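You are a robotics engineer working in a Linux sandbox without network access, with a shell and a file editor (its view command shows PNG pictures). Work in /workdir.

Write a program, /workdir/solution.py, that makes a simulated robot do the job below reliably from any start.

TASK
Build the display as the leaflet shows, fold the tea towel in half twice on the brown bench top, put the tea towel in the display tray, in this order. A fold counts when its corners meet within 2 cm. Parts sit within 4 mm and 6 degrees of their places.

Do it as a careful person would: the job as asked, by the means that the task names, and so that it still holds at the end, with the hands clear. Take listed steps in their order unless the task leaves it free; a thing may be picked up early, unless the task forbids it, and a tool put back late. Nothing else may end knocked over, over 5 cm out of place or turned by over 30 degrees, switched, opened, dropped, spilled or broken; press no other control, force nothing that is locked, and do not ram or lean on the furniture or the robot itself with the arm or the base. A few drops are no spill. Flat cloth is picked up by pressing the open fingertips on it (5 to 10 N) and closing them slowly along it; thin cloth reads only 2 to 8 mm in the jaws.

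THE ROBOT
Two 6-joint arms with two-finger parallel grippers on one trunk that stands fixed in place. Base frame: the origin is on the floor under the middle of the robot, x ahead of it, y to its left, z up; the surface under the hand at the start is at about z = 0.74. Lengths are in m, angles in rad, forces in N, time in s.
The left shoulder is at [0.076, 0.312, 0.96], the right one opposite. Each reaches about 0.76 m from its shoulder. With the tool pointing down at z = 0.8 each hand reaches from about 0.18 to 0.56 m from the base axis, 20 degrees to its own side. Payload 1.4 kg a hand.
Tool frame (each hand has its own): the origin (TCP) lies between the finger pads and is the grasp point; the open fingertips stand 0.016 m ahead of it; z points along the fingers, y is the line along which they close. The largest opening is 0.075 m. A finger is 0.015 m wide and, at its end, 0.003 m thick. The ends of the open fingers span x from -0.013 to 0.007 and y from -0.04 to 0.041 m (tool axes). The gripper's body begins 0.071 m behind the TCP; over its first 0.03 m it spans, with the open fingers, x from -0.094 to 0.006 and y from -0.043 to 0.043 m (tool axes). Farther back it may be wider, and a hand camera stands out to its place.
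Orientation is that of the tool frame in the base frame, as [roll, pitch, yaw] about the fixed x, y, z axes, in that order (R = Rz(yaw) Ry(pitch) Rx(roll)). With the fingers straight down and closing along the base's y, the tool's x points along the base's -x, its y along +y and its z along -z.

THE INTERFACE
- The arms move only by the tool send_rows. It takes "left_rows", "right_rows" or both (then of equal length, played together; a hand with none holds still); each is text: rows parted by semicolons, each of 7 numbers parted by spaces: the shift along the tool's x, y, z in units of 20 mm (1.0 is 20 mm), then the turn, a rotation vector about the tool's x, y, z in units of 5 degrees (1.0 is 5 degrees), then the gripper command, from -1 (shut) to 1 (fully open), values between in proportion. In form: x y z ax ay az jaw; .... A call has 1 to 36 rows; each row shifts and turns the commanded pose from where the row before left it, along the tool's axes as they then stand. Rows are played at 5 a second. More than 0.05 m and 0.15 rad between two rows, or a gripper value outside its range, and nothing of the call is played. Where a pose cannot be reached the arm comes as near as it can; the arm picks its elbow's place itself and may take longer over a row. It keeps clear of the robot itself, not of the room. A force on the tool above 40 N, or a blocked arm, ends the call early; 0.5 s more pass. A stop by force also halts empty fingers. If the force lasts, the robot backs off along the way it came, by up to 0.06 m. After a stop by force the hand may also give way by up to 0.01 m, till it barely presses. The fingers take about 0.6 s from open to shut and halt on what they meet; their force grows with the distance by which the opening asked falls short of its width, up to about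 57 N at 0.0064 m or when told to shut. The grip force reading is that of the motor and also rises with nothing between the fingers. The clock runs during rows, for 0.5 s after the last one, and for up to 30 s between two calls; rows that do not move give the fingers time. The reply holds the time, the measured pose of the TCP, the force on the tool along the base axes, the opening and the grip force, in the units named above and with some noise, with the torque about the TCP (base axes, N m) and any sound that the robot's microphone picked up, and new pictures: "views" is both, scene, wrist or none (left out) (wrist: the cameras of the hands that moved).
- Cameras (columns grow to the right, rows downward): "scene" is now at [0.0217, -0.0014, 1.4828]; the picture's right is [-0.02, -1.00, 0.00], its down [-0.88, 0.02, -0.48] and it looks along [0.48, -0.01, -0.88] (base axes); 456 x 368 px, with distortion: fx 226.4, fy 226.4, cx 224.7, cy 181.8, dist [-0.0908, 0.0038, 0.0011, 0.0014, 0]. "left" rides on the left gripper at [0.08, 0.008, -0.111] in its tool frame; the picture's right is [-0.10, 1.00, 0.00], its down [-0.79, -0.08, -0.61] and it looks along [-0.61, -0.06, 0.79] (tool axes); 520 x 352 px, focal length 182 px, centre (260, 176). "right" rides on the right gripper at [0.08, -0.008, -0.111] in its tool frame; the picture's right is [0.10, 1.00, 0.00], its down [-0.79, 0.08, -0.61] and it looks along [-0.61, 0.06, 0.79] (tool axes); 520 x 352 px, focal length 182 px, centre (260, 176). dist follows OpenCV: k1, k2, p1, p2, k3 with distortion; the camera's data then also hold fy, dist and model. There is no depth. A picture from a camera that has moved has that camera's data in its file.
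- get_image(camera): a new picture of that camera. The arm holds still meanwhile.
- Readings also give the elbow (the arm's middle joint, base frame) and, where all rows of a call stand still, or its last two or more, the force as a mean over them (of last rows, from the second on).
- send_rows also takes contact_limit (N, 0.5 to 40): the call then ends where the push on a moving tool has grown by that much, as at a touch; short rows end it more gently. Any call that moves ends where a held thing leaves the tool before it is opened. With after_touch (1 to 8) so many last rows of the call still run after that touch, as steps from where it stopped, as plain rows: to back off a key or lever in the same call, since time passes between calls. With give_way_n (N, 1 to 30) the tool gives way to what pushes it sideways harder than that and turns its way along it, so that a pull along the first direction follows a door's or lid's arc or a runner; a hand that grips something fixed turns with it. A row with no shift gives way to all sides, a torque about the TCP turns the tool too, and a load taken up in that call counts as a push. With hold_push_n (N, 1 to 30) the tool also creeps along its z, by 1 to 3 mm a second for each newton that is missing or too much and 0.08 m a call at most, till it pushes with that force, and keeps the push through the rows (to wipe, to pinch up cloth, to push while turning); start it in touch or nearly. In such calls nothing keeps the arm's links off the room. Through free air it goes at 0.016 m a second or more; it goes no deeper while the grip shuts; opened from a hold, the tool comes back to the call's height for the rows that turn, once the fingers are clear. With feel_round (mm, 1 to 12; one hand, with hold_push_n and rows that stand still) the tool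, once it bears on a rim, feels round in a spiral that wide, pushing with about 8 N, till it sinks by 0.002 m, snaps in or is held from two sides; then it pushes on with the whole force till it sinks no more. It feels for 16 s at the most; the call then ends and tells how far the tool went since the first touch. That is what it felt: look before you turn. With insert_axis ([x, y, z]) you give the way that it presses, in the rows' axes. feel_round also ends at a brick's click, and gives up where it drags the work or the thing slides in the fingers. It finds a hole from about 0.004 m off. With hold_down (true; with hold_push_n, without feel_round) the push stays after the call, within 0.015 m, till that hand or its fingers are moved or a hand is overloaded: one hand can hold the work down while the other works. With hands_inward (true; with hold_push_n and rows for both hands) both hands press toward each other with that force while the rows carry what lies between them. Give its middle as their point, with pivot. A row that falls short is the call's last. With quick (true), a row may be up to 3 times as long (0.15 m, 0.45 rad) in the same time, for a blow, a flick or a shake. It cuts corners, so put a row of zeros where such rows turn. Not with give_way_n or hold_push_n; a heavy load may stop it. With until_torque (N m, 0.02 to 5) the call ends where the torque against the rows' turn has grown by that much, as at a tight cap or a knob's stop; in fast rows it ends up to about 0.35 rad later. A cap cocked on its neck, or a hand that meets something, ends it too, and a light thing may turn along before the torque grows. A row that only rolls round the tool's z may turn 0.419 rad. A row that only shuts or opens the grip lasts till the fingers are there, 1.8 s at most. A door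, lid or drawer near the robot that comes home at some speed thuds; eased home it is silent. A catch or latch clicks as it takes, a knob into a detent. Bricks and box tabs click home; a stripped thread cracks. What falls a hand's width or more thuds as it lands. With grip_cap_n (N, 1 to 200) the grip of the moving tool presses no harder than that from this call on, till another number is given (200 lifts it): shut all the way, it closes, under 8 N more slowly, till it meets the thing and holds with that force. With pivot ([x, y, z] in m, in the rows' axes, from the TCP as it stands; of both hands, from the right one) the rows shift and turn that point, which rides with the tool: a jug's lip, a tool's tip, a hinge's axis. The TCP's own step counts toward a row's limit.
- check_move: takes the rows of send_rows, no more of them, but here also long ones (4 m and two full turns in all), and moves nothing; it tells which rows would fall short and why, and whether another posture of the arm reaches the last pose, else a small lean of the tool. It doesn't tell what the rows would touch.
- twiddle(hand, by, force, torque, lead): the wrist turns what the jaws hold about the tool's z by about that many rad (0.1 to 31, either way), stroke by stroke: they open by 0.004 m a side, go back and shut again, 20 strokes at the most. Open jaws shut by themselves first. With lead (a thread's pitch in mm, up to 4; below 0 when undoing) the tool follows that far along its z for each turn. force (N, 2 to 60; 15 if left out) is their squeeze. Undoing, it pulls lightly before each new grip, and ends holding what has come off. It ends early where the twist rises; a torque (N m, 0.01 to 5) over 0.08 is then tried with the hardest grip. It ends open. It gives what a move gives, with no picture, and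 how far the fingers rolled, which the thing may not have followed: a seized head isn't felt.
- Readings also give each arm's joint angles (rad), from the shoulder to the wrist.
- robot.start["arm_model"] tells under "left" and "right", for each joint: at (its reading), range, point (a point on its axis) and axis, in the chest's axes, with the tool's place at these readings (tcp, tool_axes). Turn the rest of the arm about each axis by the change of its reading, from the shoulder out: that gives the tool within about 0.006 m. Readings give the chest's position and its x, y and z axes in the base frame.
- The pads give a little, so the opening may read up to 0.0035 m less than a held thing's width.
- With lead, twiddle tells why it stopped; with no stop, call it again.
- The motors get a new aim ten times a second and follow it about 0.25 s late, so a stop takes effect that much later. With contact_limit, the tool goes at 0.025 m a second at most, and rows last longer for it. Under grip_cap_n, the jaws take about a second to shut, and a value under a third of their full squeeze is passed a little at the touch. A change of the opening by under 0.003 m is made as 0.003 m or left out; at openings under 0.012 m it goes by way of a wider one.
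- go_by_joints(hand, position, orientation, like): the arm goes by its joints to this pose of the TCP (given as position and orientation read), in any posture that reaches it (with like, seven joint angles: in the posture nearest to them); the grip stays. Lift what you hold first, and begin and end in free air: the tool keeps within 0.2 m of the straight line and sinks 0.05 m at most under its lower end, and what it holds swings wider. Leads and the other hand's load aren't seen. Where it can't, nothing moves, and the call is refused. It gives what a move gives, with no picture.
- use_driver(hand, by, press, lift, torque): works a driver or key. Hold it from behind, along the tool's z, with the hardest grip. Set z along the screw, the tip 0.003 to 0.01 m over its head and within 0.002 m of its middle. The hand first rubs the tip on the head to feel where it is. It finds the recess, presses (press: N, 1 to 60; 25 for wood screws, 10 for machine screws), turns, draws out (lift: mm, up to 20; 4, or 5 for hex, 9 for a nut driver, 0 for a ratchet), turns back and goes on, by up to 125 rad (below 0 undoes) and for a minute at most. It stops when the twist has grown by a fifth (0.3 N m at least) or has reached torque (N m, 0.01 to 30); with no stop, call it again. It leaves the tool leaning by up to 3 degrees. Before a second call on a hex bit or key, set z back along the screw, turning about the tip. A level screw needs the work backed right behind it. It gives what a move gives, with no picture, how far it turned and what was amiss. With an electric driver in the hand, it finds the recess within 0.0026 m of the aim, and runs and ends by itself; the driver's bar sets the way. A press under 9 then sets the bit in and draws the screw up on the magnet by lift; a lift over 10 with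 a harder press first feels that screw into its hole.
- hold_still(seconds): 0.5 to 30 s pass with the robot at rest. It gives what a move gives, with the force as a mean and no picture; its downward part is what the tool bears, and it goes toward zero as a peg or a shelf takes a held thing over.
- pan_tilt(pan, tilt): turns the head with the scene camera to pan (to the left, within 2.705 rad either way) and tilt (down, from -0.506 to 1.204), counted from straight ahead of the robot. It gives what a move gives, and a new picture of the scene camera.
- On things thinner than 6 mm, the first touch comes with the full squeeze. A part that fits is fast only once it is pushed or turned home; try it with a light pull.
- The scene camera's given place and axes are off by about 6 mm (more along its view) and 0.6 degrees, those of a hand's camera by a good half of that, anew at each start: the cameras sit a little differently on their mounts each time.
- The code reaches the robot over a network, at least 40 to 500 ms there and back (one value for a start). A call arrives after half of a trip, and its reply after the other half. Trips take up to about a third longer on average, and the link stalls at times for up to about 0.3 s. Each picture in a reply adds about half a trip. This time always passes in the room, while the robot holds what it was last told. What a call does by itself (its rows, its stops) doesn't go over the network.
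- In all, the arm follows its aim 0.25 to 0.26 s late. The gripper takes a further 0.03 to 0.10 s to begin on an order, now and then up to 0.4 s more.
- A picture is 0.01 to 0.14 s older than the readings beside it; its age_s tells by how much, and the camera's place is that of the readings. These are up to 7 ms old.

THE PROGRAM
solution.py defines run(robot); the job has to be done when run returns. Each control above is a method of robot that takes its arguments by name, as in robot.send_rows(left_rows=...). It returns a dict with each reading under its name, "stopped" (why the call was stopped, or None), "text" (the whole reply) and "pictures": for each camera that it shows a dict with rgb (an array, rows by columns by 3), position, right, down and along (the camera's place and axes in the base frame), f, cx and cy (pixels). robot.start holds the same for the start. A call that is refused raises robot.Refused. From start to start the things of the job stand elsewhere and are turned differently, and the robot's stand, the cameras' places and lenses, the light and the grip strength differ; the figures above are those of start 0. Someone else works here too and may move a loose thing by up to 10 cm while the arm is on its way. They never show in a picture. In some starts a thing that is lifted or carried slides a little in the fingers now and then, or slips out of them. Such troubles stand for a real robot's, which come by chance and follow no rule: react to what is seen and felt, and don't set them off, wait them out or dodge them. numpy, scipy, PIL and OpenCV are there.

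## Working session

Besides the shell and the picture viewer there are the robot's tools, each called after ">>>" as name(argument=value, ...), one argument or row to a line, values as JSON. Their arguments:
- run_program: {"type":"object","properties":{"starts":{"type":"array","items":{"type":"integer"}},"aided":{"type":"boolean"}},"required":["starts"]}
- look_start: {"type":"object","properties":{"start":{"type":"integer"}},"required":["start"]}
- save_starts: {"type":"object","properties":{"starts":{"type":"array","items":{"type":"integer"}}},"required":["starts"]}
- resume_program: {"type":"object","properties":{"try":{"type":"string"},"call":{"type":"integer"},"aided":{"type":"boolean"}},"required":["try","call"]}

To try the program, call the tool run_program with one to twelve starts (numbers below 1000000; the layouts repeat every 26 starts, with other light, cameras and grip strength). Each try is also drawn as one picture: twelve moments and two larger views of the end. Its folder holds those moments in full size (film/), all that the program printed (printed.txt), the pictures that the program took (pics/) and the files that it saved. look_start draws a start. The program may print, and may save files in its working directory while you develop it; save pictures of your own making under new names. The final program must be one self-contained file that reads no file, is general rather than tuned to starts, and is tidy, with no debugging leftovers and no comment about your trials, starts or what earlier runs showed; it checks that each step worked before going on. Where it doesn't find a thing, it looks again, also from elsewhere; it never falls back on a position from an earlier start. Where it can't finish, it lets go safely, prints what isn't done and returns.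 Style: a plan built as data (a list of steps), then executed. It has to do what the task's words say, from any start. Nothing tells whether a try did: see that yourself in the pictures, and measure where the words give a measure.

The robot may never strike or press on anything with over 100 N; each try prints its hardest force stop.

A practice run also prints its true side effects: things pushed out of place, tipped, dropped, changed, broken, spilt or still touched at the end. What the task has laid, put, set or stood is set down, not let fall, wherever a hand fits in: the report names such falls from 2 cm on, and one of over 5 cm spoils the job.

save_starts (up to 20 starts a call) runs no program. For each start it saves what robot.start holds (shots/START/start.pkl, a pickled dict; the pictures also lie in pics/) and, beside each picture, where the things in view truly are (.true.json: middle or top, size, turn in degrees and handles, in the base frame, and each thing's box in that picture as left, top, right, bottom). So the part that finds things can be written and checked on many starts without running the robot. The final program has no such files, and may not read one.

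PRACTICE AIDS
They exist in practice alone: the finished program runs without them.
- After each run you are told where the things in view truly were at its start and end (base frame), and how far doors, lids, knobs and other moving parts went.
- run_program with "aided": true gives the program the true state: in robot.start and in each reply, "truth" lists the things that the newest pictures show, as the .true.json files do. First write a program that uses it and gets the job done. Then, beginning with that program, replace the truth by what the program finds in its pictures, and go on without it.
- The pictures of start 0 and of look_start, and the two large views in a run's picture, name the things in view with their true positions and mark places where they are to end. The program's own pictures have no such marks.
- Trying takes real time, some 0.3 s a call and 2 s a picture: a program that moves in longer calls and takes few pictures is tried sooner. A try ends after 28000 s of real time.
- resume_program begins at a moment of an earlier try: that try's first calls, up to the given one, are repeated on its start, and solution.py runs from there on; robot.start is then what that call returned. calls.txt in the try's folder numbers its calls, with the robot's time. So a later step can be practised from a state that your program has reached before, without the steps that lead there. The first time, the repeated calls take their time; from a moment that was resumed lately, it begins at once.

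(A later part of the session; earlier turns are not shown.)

View /workdir/v/a.png

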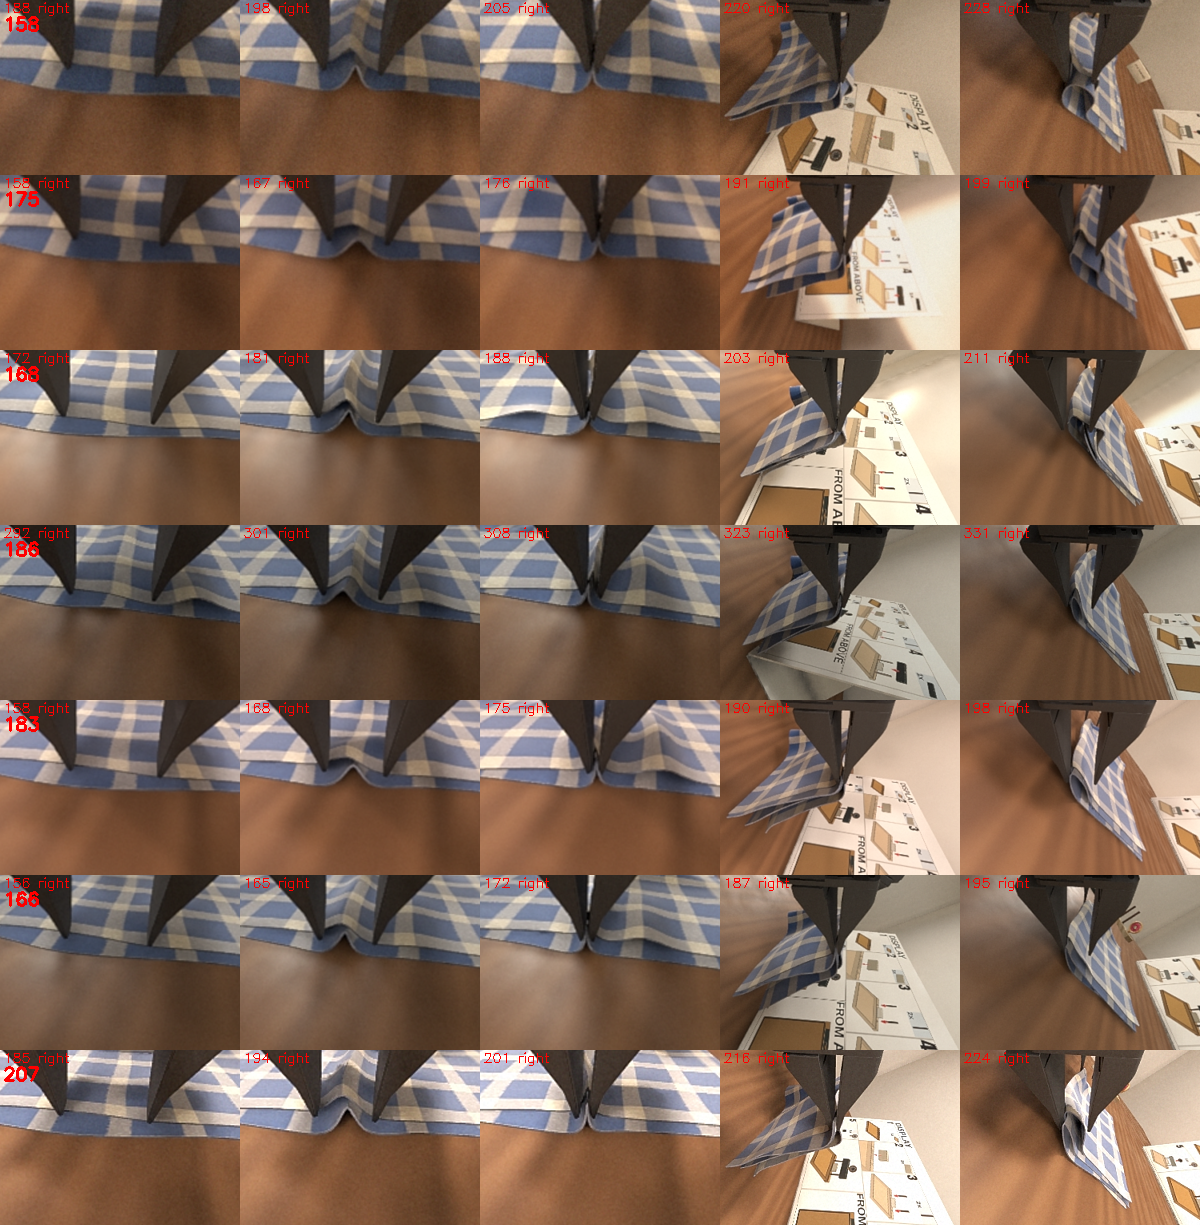

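```bash
cd /workdir; wc -l src/*.py; cat src/o_towel.py
```

```text
   137 src/a_kin.py
   109 src/c_solid.py
   110 src/d_view.py
   125 src/e_belief.py
    89 src/f_shapes.py
   113 src/g_match.py
   220 src/h_rig.py
   326 src/i_world.py
   146 src/j_moves.py
   134 src/k_survey.py
    57 src/l_grasps.py
   139 src/m_hands.py
   351 src/n_display.py
   406 src/o_towel.py
    87 src/z_main.py
  2549 total


TIPS = np.array([0, 0, 0.017])
PAR = dict(opening=0.052, force=8.0, lean=0.6, sweep=0.125, inset=0.014, off=0.01, drag=5.0, pull=0.002, carry=0.048, loose=0.012, spine=0.02,
           force2=11.0, opening2=0.052, pace=0.006, clear=0.04, swing=0.6, leans=((0.6, 0.6), (0.3, 0.6)), leans2=((0.85, 1.1), (0.6, 0.85), (0.6, 0.6), (0.3, 0.6)), reach=0.004, pull2=0.002, tilt=0.45,
           stack=0.001, roll=0.15, force3=10.0, stroke=0.03, light=3.0, release=0.024, head=0.018, pull3=0.007,
           skew=-0.01, skew2=0.038, shift=0.0015, shift2=0.0, hand=1, gain=0.8, lift=0.062, gap=0.03)
TILTS = (0, -0.2, 0.15, -0.4, 0.3, 0.45, 0.58, 0.68, 0.75)


def touch_pose(along, heading, tilt):
    """A tool pose with the fingertips on the y axis of a frame on the bench."""
    return pose([0, along, 0.001 + 0.005 * abs(np.sin(tilt))], tool_axes(heading, tilt)) @ pose(-TIPS)


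def footprint(T, size, height=0.01):
    return [(box(*size, 0, height), T)]


def strip_shifts(before, after, closed):
    """How far along x the cloth has moved between two strips, outside either finger, as the jaws closed so far."""
    inward, shifts = np.arange(-8, closed / 0.0005 + 1, dtype=int), []
    for span, steps in ((np.arange(70, 145), inward), (np.arange(256, 331), -inward)):
        misses = [np.nanvar(after[:, span] - before[:, span - k]) for k in steps]
        shifts.append(steps[np.nanargmin(misses)] * 0.0005)
    return np.array(shifts)


class Lay:
    """Lifting the towel along a line and laying it down behind that. The line's frame has its y along it and its x
    toward the robot; `head` is how much cloth lies on that side of the shut jaws once it is laid, `tail` how much
    on the other. For each end of the line, `insets` tells how far inside the towel the fingertips stand, and
    `tilts` how they are best tilted."""

    def __init__(self, towel, turn, goal):
        self.turn, self.goal = turn, goal
        self.across, self.width = np.abs(turn[:2, :2] @ towel.size)
        self.crease = towel.T @ pose(R=turn)

    @property
    def ends(self):
        return {end: (self.width / 2 - inset - 0.004, self.tilts[end]) for end, inset in self.insets.items()}

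    @property
    def result(self):
        return Outline(self.goal @ pose([self.head - self.depth / 2, 0, 0], rz(-np.pi / 2)), (self.width, self.depth))

    def hands(self, touches, width):
        return {side: self.hand(self.crease, G, width) for side, G in touches.items()}

    def legs(self, again=False):
        """The line's way from where it is pinched, or else from where it has been laid, to where it is laid."""
        lean, laid = self.landing[0][2], self.goal @ pose([0, 0, 0.004 + 0.02 * abs(self.lean)], ry(self.lean))
        rise = ([laid, self.goal @ pose([-0.03, 0, 0.05], ry(lean)), self.goal @ pose([0.02 - self.lift, 0, self.lift], ry(lean))]
                if again else [self.crease, shifted(self.crease, UP * 0.03), self.crease @ pose(UP * self.lift, ry(lean))])
        stops = [*zip(rise, (0.008, 0.014, 0.02)), *((self.goal @ pose([x, 0, z], ry(lean)), 0.012) for x, z, lean in self.landing), (laid, 0)]
        return [line(A, B, stride, 0.08) for (A, stride), (B, _) in zip(stops, stops[1:])]

    def frames(self):
        return [self.crease] + [S for leg in self.legs() for S in leg[::-3][::-1]]


class Fold(Lay):
    """Lifting the towel along its middle. Once it is doubled, its lower ply is caught by the margin that shows at
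    the loose side."""

    def __init__(self, towel, goal, lean, swing, sweep, doubled):
        super().__init__(towel, min((rz(0), rz(np.pi)), key=lambda turn: (towel.T[:3, :3] @ turn)[0, 0]), goal)
        self.loose = PAR["hand"] * doubled
        self.insets = {end: {0: PAR["inset"], 1: PAR["loose"], -1: PAR["spine"]}[end * self.loose] for end in (1, -1)}
        self.tilts = {end: PAR["tilt"] * (end == self.loose) for end in (1, -1)}
        self.opening, self.pull = [PAR[key + "2" * doubled] for key in ("opening", "pull")]
        self.force = (PAR["force2" if doubled else "force"], PAR["force"])
        self.depth, self.head, self.tail = self.across / 2, 0.0, (self.across - self.opening) / 2
        self.lean, self.sweep, self.lift, self.release = lean, sweep, self.tail + PAR["clear"], 0.024
        self.heading, self.toes, self.wide = np.pi / 2, np.array([-0.5, 0.5]) * self.opening, OPENING
        self.gain, self.skew, self.shift = 0.0, PAR["skew" + "2" * doubled], PAR["shift" + "2" * doubled]
        self.landing = [(-self.tail - sweep, self.lift, swing), (-self.tail - sweep, self.tail + 0.018, swing),
                        (0.025 - self.tail, self.tail - 0.015, swing), (-0.03, 0.05, swing)]

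    def hand(self, S, G, width):
        """The pose of a hand that holds at G, with the line at S. Only the hand at the loose side leans far."""
        return S @ pose(R=ry(min(0, PAR["swing"] + np.arcsin(S[2, 0])) * (G[1, 3] * self.loose < 0))) @ G

    @property
    def ground(self):
        """The part of the bench that the cloth passes over as it is laid."""
        return footprint(self.goal @ pose([-(self.depth + self.sweep - 0.04) / 2, 0, 0]), (self.depth + self.sweep - 0.02, self.width), 0.15)

    def mark(self, world, view, y):
        """How far along x the towel's middle line, along which a stripe has its edge, lies from the crease at y."""
        seen = world.stripe(view, self.crease @ pose([0, y, 0]))
        stripe = world.stripes[0] * self.turn[0, 0] * STRIPE / 2
        return None if seen is None else (seen - stripe + CHECK / 2) % CHECK - CHECK / 2 - self.skew * y - self.shift


class Stow(Lay):
    """Lifting both ends of the folded towel's last crease just over the tray's far wall, and drawing it in."""

    def __init__(self, towel, tray, lean):
        self.opening, self.force, self.pull, self.loose = PAR["carry"], PAR["force3"], PAR["pull3"], 0
        self.depth, self.head, self.heading, self.toes, self.wide = towel.size[1], PAR["head"], np.pi, np.zeros(1), self.opening
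        x = self.depth / 2 - self.head - 0.004
        super().__init__(towel, rz(np.pi / 2), tray @ pose([x, -0.015, 0.005]))
        self.crease = self.crease @ pose([self.depth / 2 - self.head, 0, 0])
        self.insets, self.tilts = dict.fromkeys((1, -1), self.opening - PAR["off"]), dict.fromkeys((1, -1), 0.0)
        self.lean, self.lift, self.release, self.gain = lean, PAR["lift"], PAR["release"], PAR["gain"]
        self.landing = [(-0.12 - x, self.lift - 0.005, 0.3 * lean), (-0.08 - x, self.lift - 0.005, 0.4 * lean), (-0.02, 0.022, lean)]

    def hand(self, S, G, width):
        """The inner finger holds the plies down while the outer one pushes their ends up against it."""
        tips, end = apply(G, TIPS), np.sign(G[1, 3])
        roll = np.arcsin(PAR["stack"] / max(width, PAR["stack"] / np.sin(PAR["roll"])))
        return S @ pose(tips, rx(-end * roll)) @ pose(Y_AXIS * end * width / 2 - tips) @ G

    def mark(self, world, view, y):
        """How far along x the towel's side lies from where it was thought to be at y."""
        edge = world.cloth_edge(view, self.crease @ pose([0, y, 0.002], rz(-np.pi / 2)), 0.03, self.head)
        return None if len(edge) < 5 else np.median(apply(inv(self.crease), edge)[:, 0]) - self.head


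class Folder(Builder):
    """Folds the towel by lifting it along its middle and laying it down to one side."""

    folds, cloth_held = 0, False

    def view_towel(self):
        for side in SIDE:
            self.park(side)
        view = self.world.picture("scene")
        if not self.world.find_towel(view):
            raise Trouble("the towel is not to be seen")
        if not self.folds:
            self.world.read_stripes(view)

    def touches(self, frames, ends, headings, width, hand=lambda S, G, width: S @ G):
        """How both hands best follow these frames: their poses there. `ends` gives, for each end of y, how far out
        the fingertips go and the best tilt; `width` is the jaws' at the start and at the end."""
        way, choices, widths = np.sign(frames[0][1, 1] + frames[-1][1, 1]), [], [width] * 3 + [width / 3] * len(frames)
        tall = [s for thing in self.world.things if thing is not self.world.tray for s in thing.solids] + BEAM
        for side, s in SIDE.items():
            arm, rated, (out, best) = self.arm[side], [], ends[-s * way]
            for G, tilt in [(touch_pose(-s * way * out, s * way * heading, tilt), tilt) for heading in headings for tilt in TILTS
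                            if not best or abs(tilt - best) < 0.16]:
                first, last = hand(frames[0], G, width), hand(frames[-1], G, width / 2)
                poses = [shifted(first, UP * 0.05), drawn_back(last, 0.05), first] + [hand(S, G, 0.0) for S in frames]
                if all(clearance(hand_solids(side, T, 0.0), BEAM, 0.012) >= 0.012 * self.care for T in poses[:-7:-1]) and all(
                        arm.ease(T) > 0.08 * self.care for T in poses):
                    rated.append((min(0.3, *map(arm.ease, poses)) - (0.4 + 2 * best) * abs(tilt - best), G, poses))
            if not rated:
                return None
            choices.append(rated)

        @cache
        def clear(k, j):
            side, poses = list(SIDE)[k], choices[k][j][2]
            return all(self.fits(side, T, tall, 0.012, 0, width=w)
                       and self.fits(side, T, self.world.tray.solids + BENCH, 0.003, 0, width=width / 3) for T, w in zip(poses, widths))

        for (i, left), (j, right) in sorted(product(*map(enumerate, choices)), key=lambda pair: -pair[0][1][0] - pair[1][1][0]):
            arms = ([arm.solids(arm.solve(T), w) for arm, T in zip(self.arm.values(), pair)] for *pair, w in zip(left[2], right[2], widths))
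            if all(clearance(*pair) > 0.012 + 0.008 * self.care for pair in arms) and clear(0, i) and clear(1, j):
                return {"left": left[1], "right": right[1]}
        return None

    def best_of(self, options, what):
        """The first of the options, in order of cost, for which a way is found."""
        options = sorted(options, key=lambda option: option[0])
        for self.care in (1.0, 0.4):
            for _, plan, *arguments in options:
                found = plan(*arguments)
                if found:
                    return (*arguments, found)
        raise Trouble(f"no way to {what}")

    def others(self, *left_out):
        return [s for thing in self.world.things if thing not in left_out for s in thing.solids]

    def plan_lay(self, lay):
        if not lay.head and clearance(lay.ground, self.others()) < 0.02 * self.care:
            return None
        return self.touches(lay.frames(), lay.ends, [lay.heading], lay.opening, lay.hand)

    def hover(self, poses, width):
        self.rig.set_jaws({side: width for side in poses})
        for side, T in poses.items():
            self.go(side, shifted(T, UP * 0.05))
        if self.world.towel_moved(self.world.picture("scene")):
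            raise Trouble("the towel is not where it was")

    def edge_miss(self, view, lay, G, height=0.002):
        """How far along the crease the fingertips at G have to go to stand rightly inside the towel's edge."""
        end = np.sign(G[1, 3])
        frame, out = lay.crease @ pose([-lay.head, 0, height], rz(np.pi * (end < 0))), end * apply(G, FINGERTIP * (1, 0, 1))[1]
        x, y, _ = apply(inv(frame), self.world.cloth_edge(view, frame, 0.055, out + lay.insets[end])).T
        if len(x) < 10:
            return 0.0
        edge, inset = np.polyval(np.polyfit(x, y, 2), (lay.toes + lay.head) * end).min(), lay.insets[end]
        stripe = self.world.stripe(view, frame @ pose([0, edge - 0.025, -0.002], rz(-np.pi / 2)), CHECK / 2)
        if end == lay.loose and stripe is not None:
            inset = max(0.003, 0.025 + stripe - STRIPE / 2 - PAR["reach"])
            self.note("i%.0f" % (inset * 1000))
        return end * (edge - inset - out)

    def aim_pinch(self, lay, touches):
        """Moves the crease onto what the hands' cameras show of the towel, and the hands to its ends."""
        views = {side: self.world.picture(side) for side in SIDE}
        ys = [apply(G, TIPS)[1] * 0.85 for G in touches.values()]
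        marks = [lay.mark(self.world, views[side], y) for side, y in zip(touches, ys)]
        self.note(marks)
        if None not in marks:
            marks[np.argmax(np.abs(marks))] -= CHECK * round((marks[0] - marks[1]) / CHECK) * (1, -1)[np.argmax(np.abs(marks))]
            slope, shift = np.polyfit(ys, marks, 1)
            lay.crease = lay.crease @ pose([shift, 0, 0], rz(-slope))
        for side, G in touches.items():
            touches[side] = shifted(G, Y_AXIS * self.edge_miss(views[side], lay, G))

    def find_margin(self, lay, touches):
        """Presses the fingertips on the towel, and sets those at its loose side anew till they stand on the margin."""
        frame, side = lay.crease, "left" if lay.loose < 0 else "right"
        for _ in range(3):
            self.bear_down({side: [frame @ G] * 3 for side, G in touches.items()}, lay.force)
            G = inv(frame) @ self.arm[side].tool
            miss = self.edge_miss(self.world.picture(side), lay, G, apply(G, FINGERTIP * (1, 0, 1))[2] - 0.001)
            self.note(miss)
            if abs(miss) < 0.0025:
                return
            self.rig.follow({side: [shifted(frame @ touches[side], UP * z) for z in (0.004, 0.012)]}, free=False)
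            touches[side] = shifted(touches[side], Y_AXIS * miss)
            self.come_down({side: frame @ touches[side]})

    def come_down(self, poses):
        above = {side: shifted(T, UP * 0.015) for side, T in poses.items()}
        self.rig.follow({side: line(self.arm[side].tool, T, 0.012) for side, T in above.items()})
        self.rig.settle(above, 0.001, 3)
        self.rig.follow({side: [shifted(T, UP * z) for z in (0.01, 0.006, 0.003)] for side, T in poses.items()}, free=False)

    def bear_down(self, paths, force, ramp=True, **options):
        force = dict(zip(SIDE, np.ones(2) * force))
        return self.rig.track({side: [self.arm[side].pressing(T, apply(T, TIPS), -UP * force[side] * min(1, (k + 1) / 3 if ramp else 1))
                                      for k, T in enumerate(poses)] for side, poses in paths.items()}, free=False, **options)

    def lift_off(self, sides=SIDE, **options):
        self.rig.follow({side: line(self.arm[side].tool, drawn_back(self.arm[side].tool, 0.06), 0.01) for side in sides},
                        free=False, **options)

    def strip(self, side, lay):
        """What a hand's camera shows of the cloth along the line of its fingertips."""
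        tips = apply(inv(lay.crease) @ self.arm[side].tool, FINGERTIP * (1, 0, 1))
        T = lay.crease @ pose([*tips[:2], 0.002], rx(np.pi * (tips[1] > 0)))
        return self.world.cloth_strip(self.world.picture(side), T)

    def pinch(self, lay, touches):
        """Presses the open fingertips on the towel and shuts them step by step, keeping the hands on their way."""
        self.bear_down({side: [T] * 4 for side, T in lay.hands(touches, lay.opening).items()}, lay.force)
        ends = np.sign([G[1, 3] for G in touches.values()])

        def drift():
            return ends * [(apply(inv(lay.crease) @ arm.tool, TIPS) - apply(lay.hand(pose(), touches[side], arm.width), TIPS))[1]
                           for side, arm in self.arm.items()]

        start, leads, rolls = drift(), np.zeros(2), np.zeros(2)
        strips = {side: self.strip(side, lay) for side in SIDE if not lay.head}
        for width in [*np.arange(lay.opening - PAR["pace"], 0.012, -PAR["pace"]), 0.0, 0.0]:
            led = {side: pose(Y_AXIS * lead, ry(roll)) @ G for (side, G), lead, roll in zip(touches.items(), leads * ends, rolls)}
            paths = {side: [T] * 2 for side, T in lay.hands(led, width).items()}
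            any(self.bear_down(paths, lay.force, False, jaws=dict.fromkeys(SIDE, [jaw_for(width)])) for _ in range(3))
            if width > 0.033 and strips:
                shifts = [strip_shifts(strip, self.strip(side, lay), lay.opening - width) for side, strip in strips.items()]
                self.note(tuple(shifts))
                rolls = np.clip(10 * np.sum(shifts, 1), -0.07, 0.07)
            self.note("step")
            leads = np.clip(leads - lay.gain * (drift() - start + 0.001), -0.02, 0.01)
        self.note("shut")
        if min(arm.width for arm in self.arm.values()) < 0.001:
            self.rig.set_jaws({side: lay.opening for side in touches}, 6)
            self.lift_off(touches)
            raise Trouble("the fingers have not caught the towel")

    def lay(self, lay, touches):
        self.hover(lay.hands(touches, lay.opening), lay.opening)
        self.lay_now = lay
        self.aim_pinch(lay, touches)
        self.come_down(lay.hands(touches, lay.opening))
        if lay.loose:
            self.find_margin(lay, touches)
        self.note("down")
        self.pinch(lay, touches)
        self.cloth_held = True
        grips = {side: shifted(G, Y_AXIS * lay.pull * np.sign(G[1, 3])) for side, G in touches.items()}
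        for attempt in range(3):
            for k, leg in enumerate(lay.legs(attempt > 0)):
                self.rig.follow({side: [lay.hand(S, G, 0.0) for S in leg] for side, G in grips.items()}, free=False)
                self.note(k)
            if self.lies_well(lay, attempt):
                break
        widths = np.linspace(0, lay.release, 5)[[1, 2, 3, 4, 4, 4]]
        self.rig.follow({side: [lay.hand(leg[-1], G, width) for width in widths] for side, G in grips.items()},
                        jaws=dict.fromkeys(SIDE, [jaw_for(width) for width in widths]), free=False)
        self.note("open")
        self.cloth_held = False
        self.lift_off(jaws=dict.fromkeys(SIDE, np.linspace(jaw_for(lay.release), jaw_for(lay.wide), 8)))
        self.world.towel, self.folds = lay.result, self.folds + 1
        self.world.stripes = self.world.stripes @ lay.turn[:2, :2] @ rz(-np.pi / 2)[:2, :2]

    def lies_well(self, lay, attempt):
        return True

    def note(self, tag):
        pass

    def fold(self):
        """Doubles the towel across the side that points more nearly away from the robot."""
        self.view_towel()
        towel, near = self.world.towel, max(0.27, self.world.front + 0.03)
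        options = [(dx + 2 * abs(dy) + 0.5 * abs(yaw) - (lean + swing) / 2 - 6 * sweep, self.plan_lay,
                    Fold(towel, pose([near + dx, dy, BENCH_Z], rz(np.pi + yaw)), lean, swing, sweep, self.folds))
                   for dx, dy, yaw, (lean, swing), sweep in product(np.arange(6 if self.folds else 3) * 0.03, (0, -0.04, 0.04, -0.08, 0.08), (0, -0.25, 0.25),
                                                           PAR["leans" + "2" * self.folds], PAR["sweep"] - np.arange(3) * 0.03)]
        self.lay(*self.best_of(options, "fold the towel"))

    def plan_turn(self, goal, spot):
        towel, across = self.world.towel, pose(R=rz(heading_of(spot) - np.pi / 2))
        outlines = [thing.corners for thing in self.world.things if thing.known and not thing.parent]
        path = slide_path(towel.T, goal, Outline(pose(), towel.size).corners, outlines, 0.015 * self.care)
        if all(T[0, 3] - abs(T[0, :2] @ spot) > self.world.front + 0.02 for T in path):
            touches = self.touches([T @ across for T in path[:1] + path[::-4][::-1]], dict.fromkeys((1, -1), (np.hypot(*spot), 0.0)),
                                   np.radians(np.arange(0, 360, 45)), 0.0)
            return touches and (path, {side: across @ G for side, G in touches.items()})

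    def turn_towel(self, spot, way=None):
        """Slides the towel round under fingertips at a spot and the opposite one, till its long side points this way
        (degrees). The blue end of the flat towel goes to the near side, so that the light one comes to lie on top."""
        self.view_towel()
        towel, front = self.world.towel, self.world.front
        options, (a, b) = [], spot
        way = 180 * (self.world.stripes[0] > 0) if way is None else way
        for yaw, x, y in product((-18, 0, 18), max(0.33, front + towel.size[0] / 2 - 0.08) + np.arange(6) * 0.025,
                                 np.arange(-2, 3) * 0.04):
            goal = pose([x, y, BENCH_Z], rz(np.radians(way + yaw)))
            overhang = max(0, front - Outline(goal, towel.size).corners[:, 0].min())
            half = blend(towel.T, goal, 0.5)
            spot = max(((a, b), (-a, b)), key=lambda spot: abs(half[1, :2] @ spot))
            options.append((2 * overhang + gap(towel.T, goal) @ np.array([0.5, 0.05]) + 0.001 * abs(yaw) + 2 * abs(y) + 4 * max(0, x - 0.43),
                            self.plan_turn, goal, spot))
        self.slide_towel(*self.best_of(options, "turn the towel")[-1])

    def slide_towel(self, path, touches):
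        self.stroke({side: [T @ G for T in path] for side, G in touches.items()}, PAR["drag"])
        self.world.towel = Outline(path[-1], self.world.towel.size)

    def stroke(self, paths, force):
        """Draws the fingertips along the cloth."""
        self.hover({side: poses[0] for side, poses in paths.items()}, 0.0)
        self.come_down({side: poses[0] for side, poses in paths.items()})
        self.bear_down({side: poses[:1] * 2 + poses + poses[-1:] for side, poses in paths.items()}, force)
        self.lift_off()

    def smooth_towel(self):
        """Strokes the towel outward across the diagonal along which turning it may have raised a ridge."""
        self.view_towel()
        towel = self.world.towel
        options = [(-a, self.plan_turn, towel.T, (a, 0.09)) for a in (0.12, 0.09, 0.06)]
        touches = self.best_of(options, "smooth the towel")[-1][1]
        self.stroke({side: [towel.T @ shifted(G, unit(apply(G, TIPS) * (1, 1, 0)) * out) for out in np.linspace(0, PAR["stroke"], 7)]
                     for side, G in touches.items()}, PAR["light"])

    def stows(self, T):
        """Ways to draw the towel into the tray at T."""
        return [(-lean, self.plan_lay, Stow(self.world.towel, T, lean)) for lean in (-0.2, -0.35, -0.5, -0.65)]

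    def tray_before(self, towel):
        """The tray's pose with its far wall along the folded towel's crease, and the display at the right."""
        return towel @ pose(R=rz(np.pi / 2)) @ pose([self.world.towel.size[1] / 2 + PAR["gap"] + 0.1175, 0.015, 0])

    def plan_tray(self, goal):
        """Whether the folded towel could be stowed from this place."""
        world = self.world
        before = world.tray.local, world.towel
        world.tray.local, world.towel = self.tray_before(goal), Outline(goal, world.towel.size)
        standing = [s for thing in (world.leaflet, world.block) for s in thing.solids]
        found = (clearance(world.tray.solids + footprint(goal, world.towel.size), standing) > 0.015 * self.care
                 and any(plan(lay) for _, plan, lay in self.stows(world.tray.T)))
        world.tray.local, world.towel = before
        return found and self.plan_turn(goal, (0.075, 0.01))

    def push_towel_back(self):
        """Slides the folded towel away from the robot, to make room for the tray in front of it."""
        self.view_towel()
        towel = self.world.towel
        front, behind = self.world.front, 0.1175 + PAR["gap"] + towel.size[1] / 2
        options = [(abs(x - max(0.33, front + 0.11)) + abs(y) / 2, self.plan_tray, pose([x + behind, y, BENCH_Z], rz(np.pi / 2)))
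                   for x, y in product(np.arange(0.26, 0.38, 0.015), (0, -0.04, 0.04)) if x > front + 0.05]
        self.slide_towel(*self.best_of(options, "make room for the tray")[-1])

    def fetch_tray(self):
        self.view_towel()
        self.move_tray(self.tray_before(self.world.towel.T))

    def stow_towel(self):
        self.view_towel()
        self.locate(self.world.tray)
        self.lay(*self.best_of(self.stows(self.world.tray.T), "lay the towel in the tray"))

    def waiting_place(self):
        return pose([max(0.36, self.world.front + 0.18), self.world.towel.corners[:, 1].min() - 0.27, BENCH_Z], rz(-np.pi / 2))
```

```bash
cd /workdir; cat src/z_main.py; cat exp/full.py; cat exp/harness.py; cat mk.py
```

```text
ATTEMPTS = 5


def make_plan(job):
    world = job.world
    tray, sign = world.tray, world.sign
    holes = [Socket(tray, (x, RAIL_Y, RAIL_Z), POST_DEPTH) for x in (HOLE_X, -HOLE_X)]
    return [
        ("calibrate the hand cameras", job.calibrate_cameras),
        ("find the things", job.survey),
        ("calibrate the left arm", job.calibrate_arm, "left"),
        ("calibrate the right arm", job.calibrate_arm, "right"),
        ("set the tray up for building", lambda: job.move_tray(job.building_place())),
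        ("fit the label", job.fit, world.label, Socket(tray, (0, RAIL_Y, RAIL_Z), LABEL_DEPTH)),
        ("fit the first post", job.fit, world.posts[0], holes[0]),
        ("fit the second post", job.fit, world.posts[1], holes[1]),
        ("fit the sign", job.fit, sign, Socket(tray, SIGN_SEAT + UP * SIGN_DEPTH, SIGN_DEPTH)),
        ("fit the hoop", job.fit, world.hoop, Socket(sign, (0, 0, 0.05), HOOP_DEPTH)),
        ("set the display straight", job.true_up, True),
        ("slide the tray aside", lambda: job.move_tray(job.waiting_place())),
        ("turn the towel", job.turn_towel, (0.11, 0.11)),
        ("smooth the towel", job.smooth_towel),
        ("fold the towel once", job.fold),
        ("turn the doubled towel", job.turn_towel, (0.11, 0.06), 0),
        ("fold the towel again", job.fold),
        ("push the folded towel back", job.push_towel_back),
        ("fetch the tray", job.fetch_tray),
        ("lay the towel in the tray", job.stow_towel),
        ("check the display", job.true_up),
        ("take the hands away", job.recover),
    ]


class Job(Folder):
    """The whole job, and the ways out of trouble."""

    def recover(self):
        """Lets go of the towel, frees the empty hands from whatever they touch and takes them out of the way."""
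        if self.cloth_held:
            self.cloth_held = False
            self.rig.follow({side: line(arm.tool, shifted(arm.tool, UP * min(0, BENCH_Z + 0.05 - arm.tool[2, 3])), 0.01)
                             for side, arm in self.arm.items()}, free=False)
            self.rig.set_jaws(dict.fromkeys(SIDE, 0.04), 4)
        for side, arm in self.arm.items():
            for thing in self.held(side):
                if arm.width < 0.002:
                    thing.lose()
            if not self.held(side) and self.room(side, arm.q, self.obstacles(side)) < 0.015:
                self.let_go(side, min(OPENING, arm.width + 0.02))
        for side in SIDE:
            if not self.held(side):
                self.park(side)
        self.look("scene", self.world.things)

    def give_up(self):
        """Puts down what the hands still hold."""
        for side in SIDE:
            for thing in self.held(side):
                self.put_down(side, thing)
        self.recover()


def carry_out(job, entry):
    """Tries a step a few times. Returns whether it worked."""
    name, action, *arguments = entry
    for attempt in range(ATTEMPTS):
        try:
            if attempt:
                job.recover()
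            action(*arguments)
            return True
        except (Trouble, job.rig.robot.Refused) as trouble:
            print(f"Trouble when trying to {name}: {trouble}")
    return False


def run(robot):
    job = Job(World(robot))
    plan = make_plan(job)
    for count, entry in enumerate(plan):
        if not carry_out(job, entry):
            carry_out(job, ("let go safely", job.give_up))
            print("Not done:", "; ".join(name for name, *_ in plan[count:]))
            return
    print("The job is done.")
def towel_truth():
    t=[t for t in DEV['spy'].truth if t['name']=='tea towel']
    return (np.array(t[0]['own_corners']),t[0]) if t else (None,None)
def report(job,tag):
    for s in SIDE: job.park(s)
    v=job.world.picture('scene')
    C,t=towel_truth();o=job.world.towel
    d=lambda a,b:'%d,%d'%tuple((C[a]-C[b])[:2]*1000)
    worst=max(np.linalg.norm(C[a]-C[b]) for a,b in (((0,3),(1,2)) if tag in ('F1','R') else product(range(4),range(4))))
    k=np.argsort(C[:,2]) if tag=='F2' else 0
    print(' ',DEV['spy'].n,tag,'W%d'%(worst*1000),d(0,3),d(1,2),*([d(0,1),d(3,2)] if tag!='F1' else []),'t%d'%(t['top_z']*1000-740),t['lies_open'],*([''.join(map(str,k))] if tag=='F2' else []))
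    if tag=='S':
        y=[t for t in DEV['spy'].truth if t['name']=='display tray' and 'top' in t][0]
        P=(np.array(t['corners'])-y['top'])@rz(np.radians(y['yaw']));print('  in tray',(1000*(np.array([.1115,.144])-np.abs(P[:,:2]).max(0))).round())
    return worst
def note(job,tag):
    if isinstance(tag,list): return print(' a',*['-' if m is None else '%.0f'%(m*1000) for m in tag],end='')
    if isinstance(tag,tuple): return PAR.get('strips') and print(' s'+'/'.join('%.0f,%.0f'%tuple(t*1000) for t in tag),end='')
    if isinstance(tag,str) and ',' in tag: return print(' T'+tag,end='')
    if isinstance(tag,str) and tag[0]=='i': return print(' '+tag,end='')
    if isinstance(tag,float): return print(' m%.0f'%(tag*1000),end='')
    if tag=='shut': print(' w',*['%.1f'%(a.width*1000) for a in job.arm.values()],'L%.1f s%.0f'%(job.lay_now.lean,1000*getattr(job.lay_now,'sweep',0)),end='')
    if job.folds in PAR.get('watch',()) and tag in PAR.get('tags',('down','shut',2,4,6,'open')):
        for h in SIDE:
            job.world.picture(h);DEV['extra']=None;DEV['notes'].append((job.folds,tag,job.lay_now.crease,job.lay_now.goal))
Job.note=note
def lies_well(job,lay,attempt):
    if lay.head: return True
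    job.world.picture('scene');DEV['notes'].append((job.folds,'laid',lay.crease,lay.goal));C,t=towel_truth()
    if t:
        C=apply(inv(lay.goal),C)*1000;f=lambda a,b:'%d,%d'%tuple((C[a]-C[b])[:2]*-1)
        print(' <',f(0,3),f(1,2),f(3,2) if job.folds else '','>',end='')
    return attempt>=PAR.get('relay',0)
Job.lies_well=lies_well

def display_errors():
    tr=DEV['spy'].truth or [];y=[t for t in tr if t['name']=='display tray' and 'centre' in t]
    if not y: return print('  display unseen')
    y=y[0];out=[]
    for t in tr:
        if t['name'] in ('sign post','dark green sign','cream label block','little woven hoop'):
            p=(np.array(t['centre'])-y['centre'])@rz(np.radians(y['yaw']))*1000
            out.append('%s %.0f,%.0f,%.0f %s/%s'%(t['name'].split()[-1][0] if 'label' not in t['name'] else 'l',*p,'' if 'post' in t['name'] else '%.0f'%((t['yaw']-y['yaw']+90)%180-90),t.get('tilt','')))
    print('  D',' | '.join(out))
def experiment(job):
    n=int(re.findall(r'start(\d+)',os.getcwd())[0]);V=CONFIG.get('par',[{}]);PAR.update(V[n//26%len(V)])
    try:
        for k,entry in enumerate(make_plan(job)):
            if k<DEV['step'] or k>CONFIG.get('last',99) or k in CONFIG.get('skip',()): continue
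            DEV['step']=k;dev_save();print('%d:%d'%(k,DEV['spy'].n),end=' ') if k>3 else 0
            if not carry_out(job,entry): break
            tag={14:'F1',16:'F2',19:'S'}.get(k)
            if tag and DEV['spy'].truth and report(job,tag)>0.07: break
            if k in (9,10,21) and job.world.hoop.parent is job.world.sign: job.world.picture('scene');display_errors()
        else: DEV['step']=99;dev_save()
    finally: job.rig.robot.pan_tilt(pan=2.6,tilt=-0.5)


# ---- development harness ----
import pickle,os,re,glob,traceback
np.set_printoptions(precision=3, suppress=True, linewidth=190)
NAME={'tray':'display tray','post block':'post block','sign':'dark green sign','label':'cream label block','hoop':'little woven hoop','first post':'sign post','second post':'sign post'}
class Spy:
    def __init__(s,robot,n): s.robot,s.n,s.start,s.Refused,s.pending,s.truth,s.t,s.log=robot,n,robot.start,robot.Refused,None,None,0,[]
    def flush(s):
        if s.pending:
            v,n,cam=s.pending;s.pending=None;w=DEV['job'].world
            s.log.append(dict(n=n,cam=cam,rgb=v.rgb.astype(np.uint8),T=v.T,f=v.f,centre=v.centre,dist=v.dist,truth=s.truth,notes=DEV['notes'],towel=w.towel and w.towel.corners,
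                things={t.name:t.T for t in w.things if t.known},tools={h:(a.tool,a.width) for h,a in w.arm.items()},extra=DEV.pop('extra',None)))
            DEV['notes']=[]
    def __getattr__(s,name):
        def call(**k):
            s.flush();r=getattr(s.robot,name)(**k);s.n+=1;s.t=r.get('time_s',s.t);s.truth=r.get('truth',s.truth)
            if r.get('stopped') and 'held' not in str(r['stopped']): print(' [%d %s]'%(s.n,'left' if 'held' in str(r['stopped']) else re.sub(r'stopped in |the force on the tool passed its limit at |\(the readings.*','',str(r['stopped']))[:60]),end='')
            open('texts.txt','a').write('%d %s %s\n'%(s.n,name,' | '.join(l for l in r.get('text','').split('\n') if not re.match(r'(left|right)_(pos|ori|ft|joint|elbow|finger)|chest|head',l))))
            return r
        return call
DEV=dict(notes=[])
def dev_names():
    out={k:v for k,v in globals().items() if isinstance(v,(type,Shape))}
    out['spy']=DEV['spy'];return out
def dev_save():
    names={id(v):k for k,v in dev_names().items()}
    class P(pickle.Pickler):
        def persistent_id(s,o): return names.get(id(o))
    with open('state_%d.pkl'%DEV['spy'].n,'wb') as f: P(f).dump((DEV['job'],DEV['step']))
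def dev_load(path):
    names=dev_names()
    class U(pickle.Unpickler):
        def persistent_load(s,k): return names[k]
    return U(open(path,'rb')).load()
def dev_wrap(cls,name,before=None,after=None):
    f=getattr(cls,name)
    def g(*a,**k):
        if before: before(*a)
        r=f(*a,**k)
        if after: after(r,*a)
        return r
    setattr(cls,name,g)
def dev_err(thing):
    c=[t for t in DEV['spy'].truth or [] if t['name']==NAME.get(thing.name) and 'centre' in t]
    if not c: return ''
    t=min(c,key=lambda t:np.linalg.norm(thing.middle-t['centre']))
    return '%s yaw %.0f tilt %.0f/%s'%(((thing.middle-t['centre'])*1000).round().astype(int),(np.degrees(heading_of(thing.T[:3,0]))-t['yaw']+90)%180-90,np.degrees(np.arccos(min(1,thing.T[2,2]))),t.get('tilt'))
def _pic(v,w,*a): DEV['spy'].pending=(v,DEV['spy'].n,a[0] if isinstance(a[0],str) else 'scene')
dev_wrap(World,'picture',after=_pic);dev_wrap(World,'turn_head',after=_pic)
def _match(r,m,*a): DEV.setdefault('m',[]).append('q%.2f s%.2f n%d'%(m.quality,m.score,m.count))
dev_wrap(Match,'__init__',after=_match)
def _see(r,w,v,t):
    if r is not None: DEV['notes'].append('%s %s %s u%.0f %s'%(t.name,r,'|'.join(DEV.get('m',[])[-2:]),getattr(w.belief,'surprise',0),dev_err(t)))
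    DEV['m']=[]
dev_wrap(World,'see',after=_see)
def _trace(r,w,*a): DEV['extra']=[w.towel.corners]+list(w.towel.seen)
dev_wrap(World,'trace_towel',after=_trace)
def _reach(r,e,T):
    if not DEV.setdefault('at',[]) or np.abs(DEV['at'][-1]-r).max()>1e-6: DEV['at'].append(r)
dev_wrap(Entry,'reached',after=_reach)
def _slide(r,*a):
    if CONFIG.get('verbose',1) or not r: print('  ',DEV['spy'].n,r,' '.join('%.0f,%.0f,%.1f'%tuple(o) for o in DEV['at']))
    DEV['at']=[]
dev_wrap(Job,'slide_in',after=_slide)
def _learn(a):
    d=np.degrees(a.aim-a.q)
    if np.abs(d).max()>3.5 and DEV.get('said',0)<2: print(' [%d %s lead %d]'%(DEV['spy'].n,a.side,np.abs(d).max()),end='');DEV['said']=DEV.get('said',0)+1
dev_wrap(Arm,'learn',before=_learn)
def _act(name):
    def f(job,*a):
        if CONFIG.get('verbose',1): print(' %d %.0fs %s'%(DEV['spy'].n,DEV['spy'].t,name),*[x if isinstance(x,str) else x.name for x in a if isinstance(x,(str,Thing))])
        dev_save()
    return f
for _n in CONFIG.get('acts','pick set_down hand_over insert drag_tray').split(): dev_wrap(Job,_n,before=_act(_n))
def run(robot):
    res=CONFIG.get('resume');spy=DEV['spy']=Spy(robot,0);t0=time.time()
    if res and robot.start['time_s']>0:
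        start=re.findall(r'start(\d+)',os.getcwd())[0];c=[]
        for d in [d for r in res.split() for d in glob.glob('/workdir/runs/%s*_start%s'%(r,start))]:
            at={int(l.split()[0]):float(l.split()[1]) for l in open(d+'/calls.txt') if l[0].isdigit()}
            c+=[(abs(at.get(n,1e9)-robot.start['time_s']),n,f) for f in glob.glob(d+'/state_*.pkl') for n in [int(f.split('_')[-1][:-4])]]
        _,spy.n,f=min(c);job,first=dev_load(f);print('from',f[14:],'%.1f'%_)
    else: job,first=Job(World(spy)),0
    DEV['job']=job;first=CONFIG.get('first',first)
    try:
        if 'experiment' in globals(): DEV['step']=first;return experiment(job)
        plan=make_plan(job)
        for k,step_ in list(enumerate(plan))[first:CONFIG.get('last',99)+1]:
            if k in CONFIG.get('skip',()): continue
            DEV['step']=k;dev_save()
            if CONFIG.get('verbose',1)>1: print('%d %.0fs == %d %s'%(spy.n,spy.t,k,step_[0]))
            if not carry_out(job,step_): break
            DEV['step']=k+1;dev_save()
    except Exception as e: print(spy.n,repr(e),'<',' < '.join('%s:%d'%(f.name,f.lineno) for f in traceback.extract_tb(e.__traceback__)[::-1][:6]))
    finally:
        spy.flush();pickle.dump(spy.log,open('log.pkl','wb'));print('calls',spy.n,'sim %.0fs real %.0fs cpu %.0fs'%(spy.t,time.time()-t0,time.process_time()))
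import sys,glob
src=''.join(open(f).read() for f in sorted(glob.glob('/workdir/src/*.py')))
if sys.argv[1:]==['final']: out=src
else:
    cfg=eval('dict(%s)'%' '.join(sys.argv[1:]))
    out=src+'\nCONFIG=%r\n'%cfg+open('/workdir/exp/harness.py').read()+(open('/workdir/exp/%s.py'%cfg['exp']).read() if 'exp' in cfg else '')
compile(out,'s','exec');open('/workdir/solution.py','w').write(out)
```

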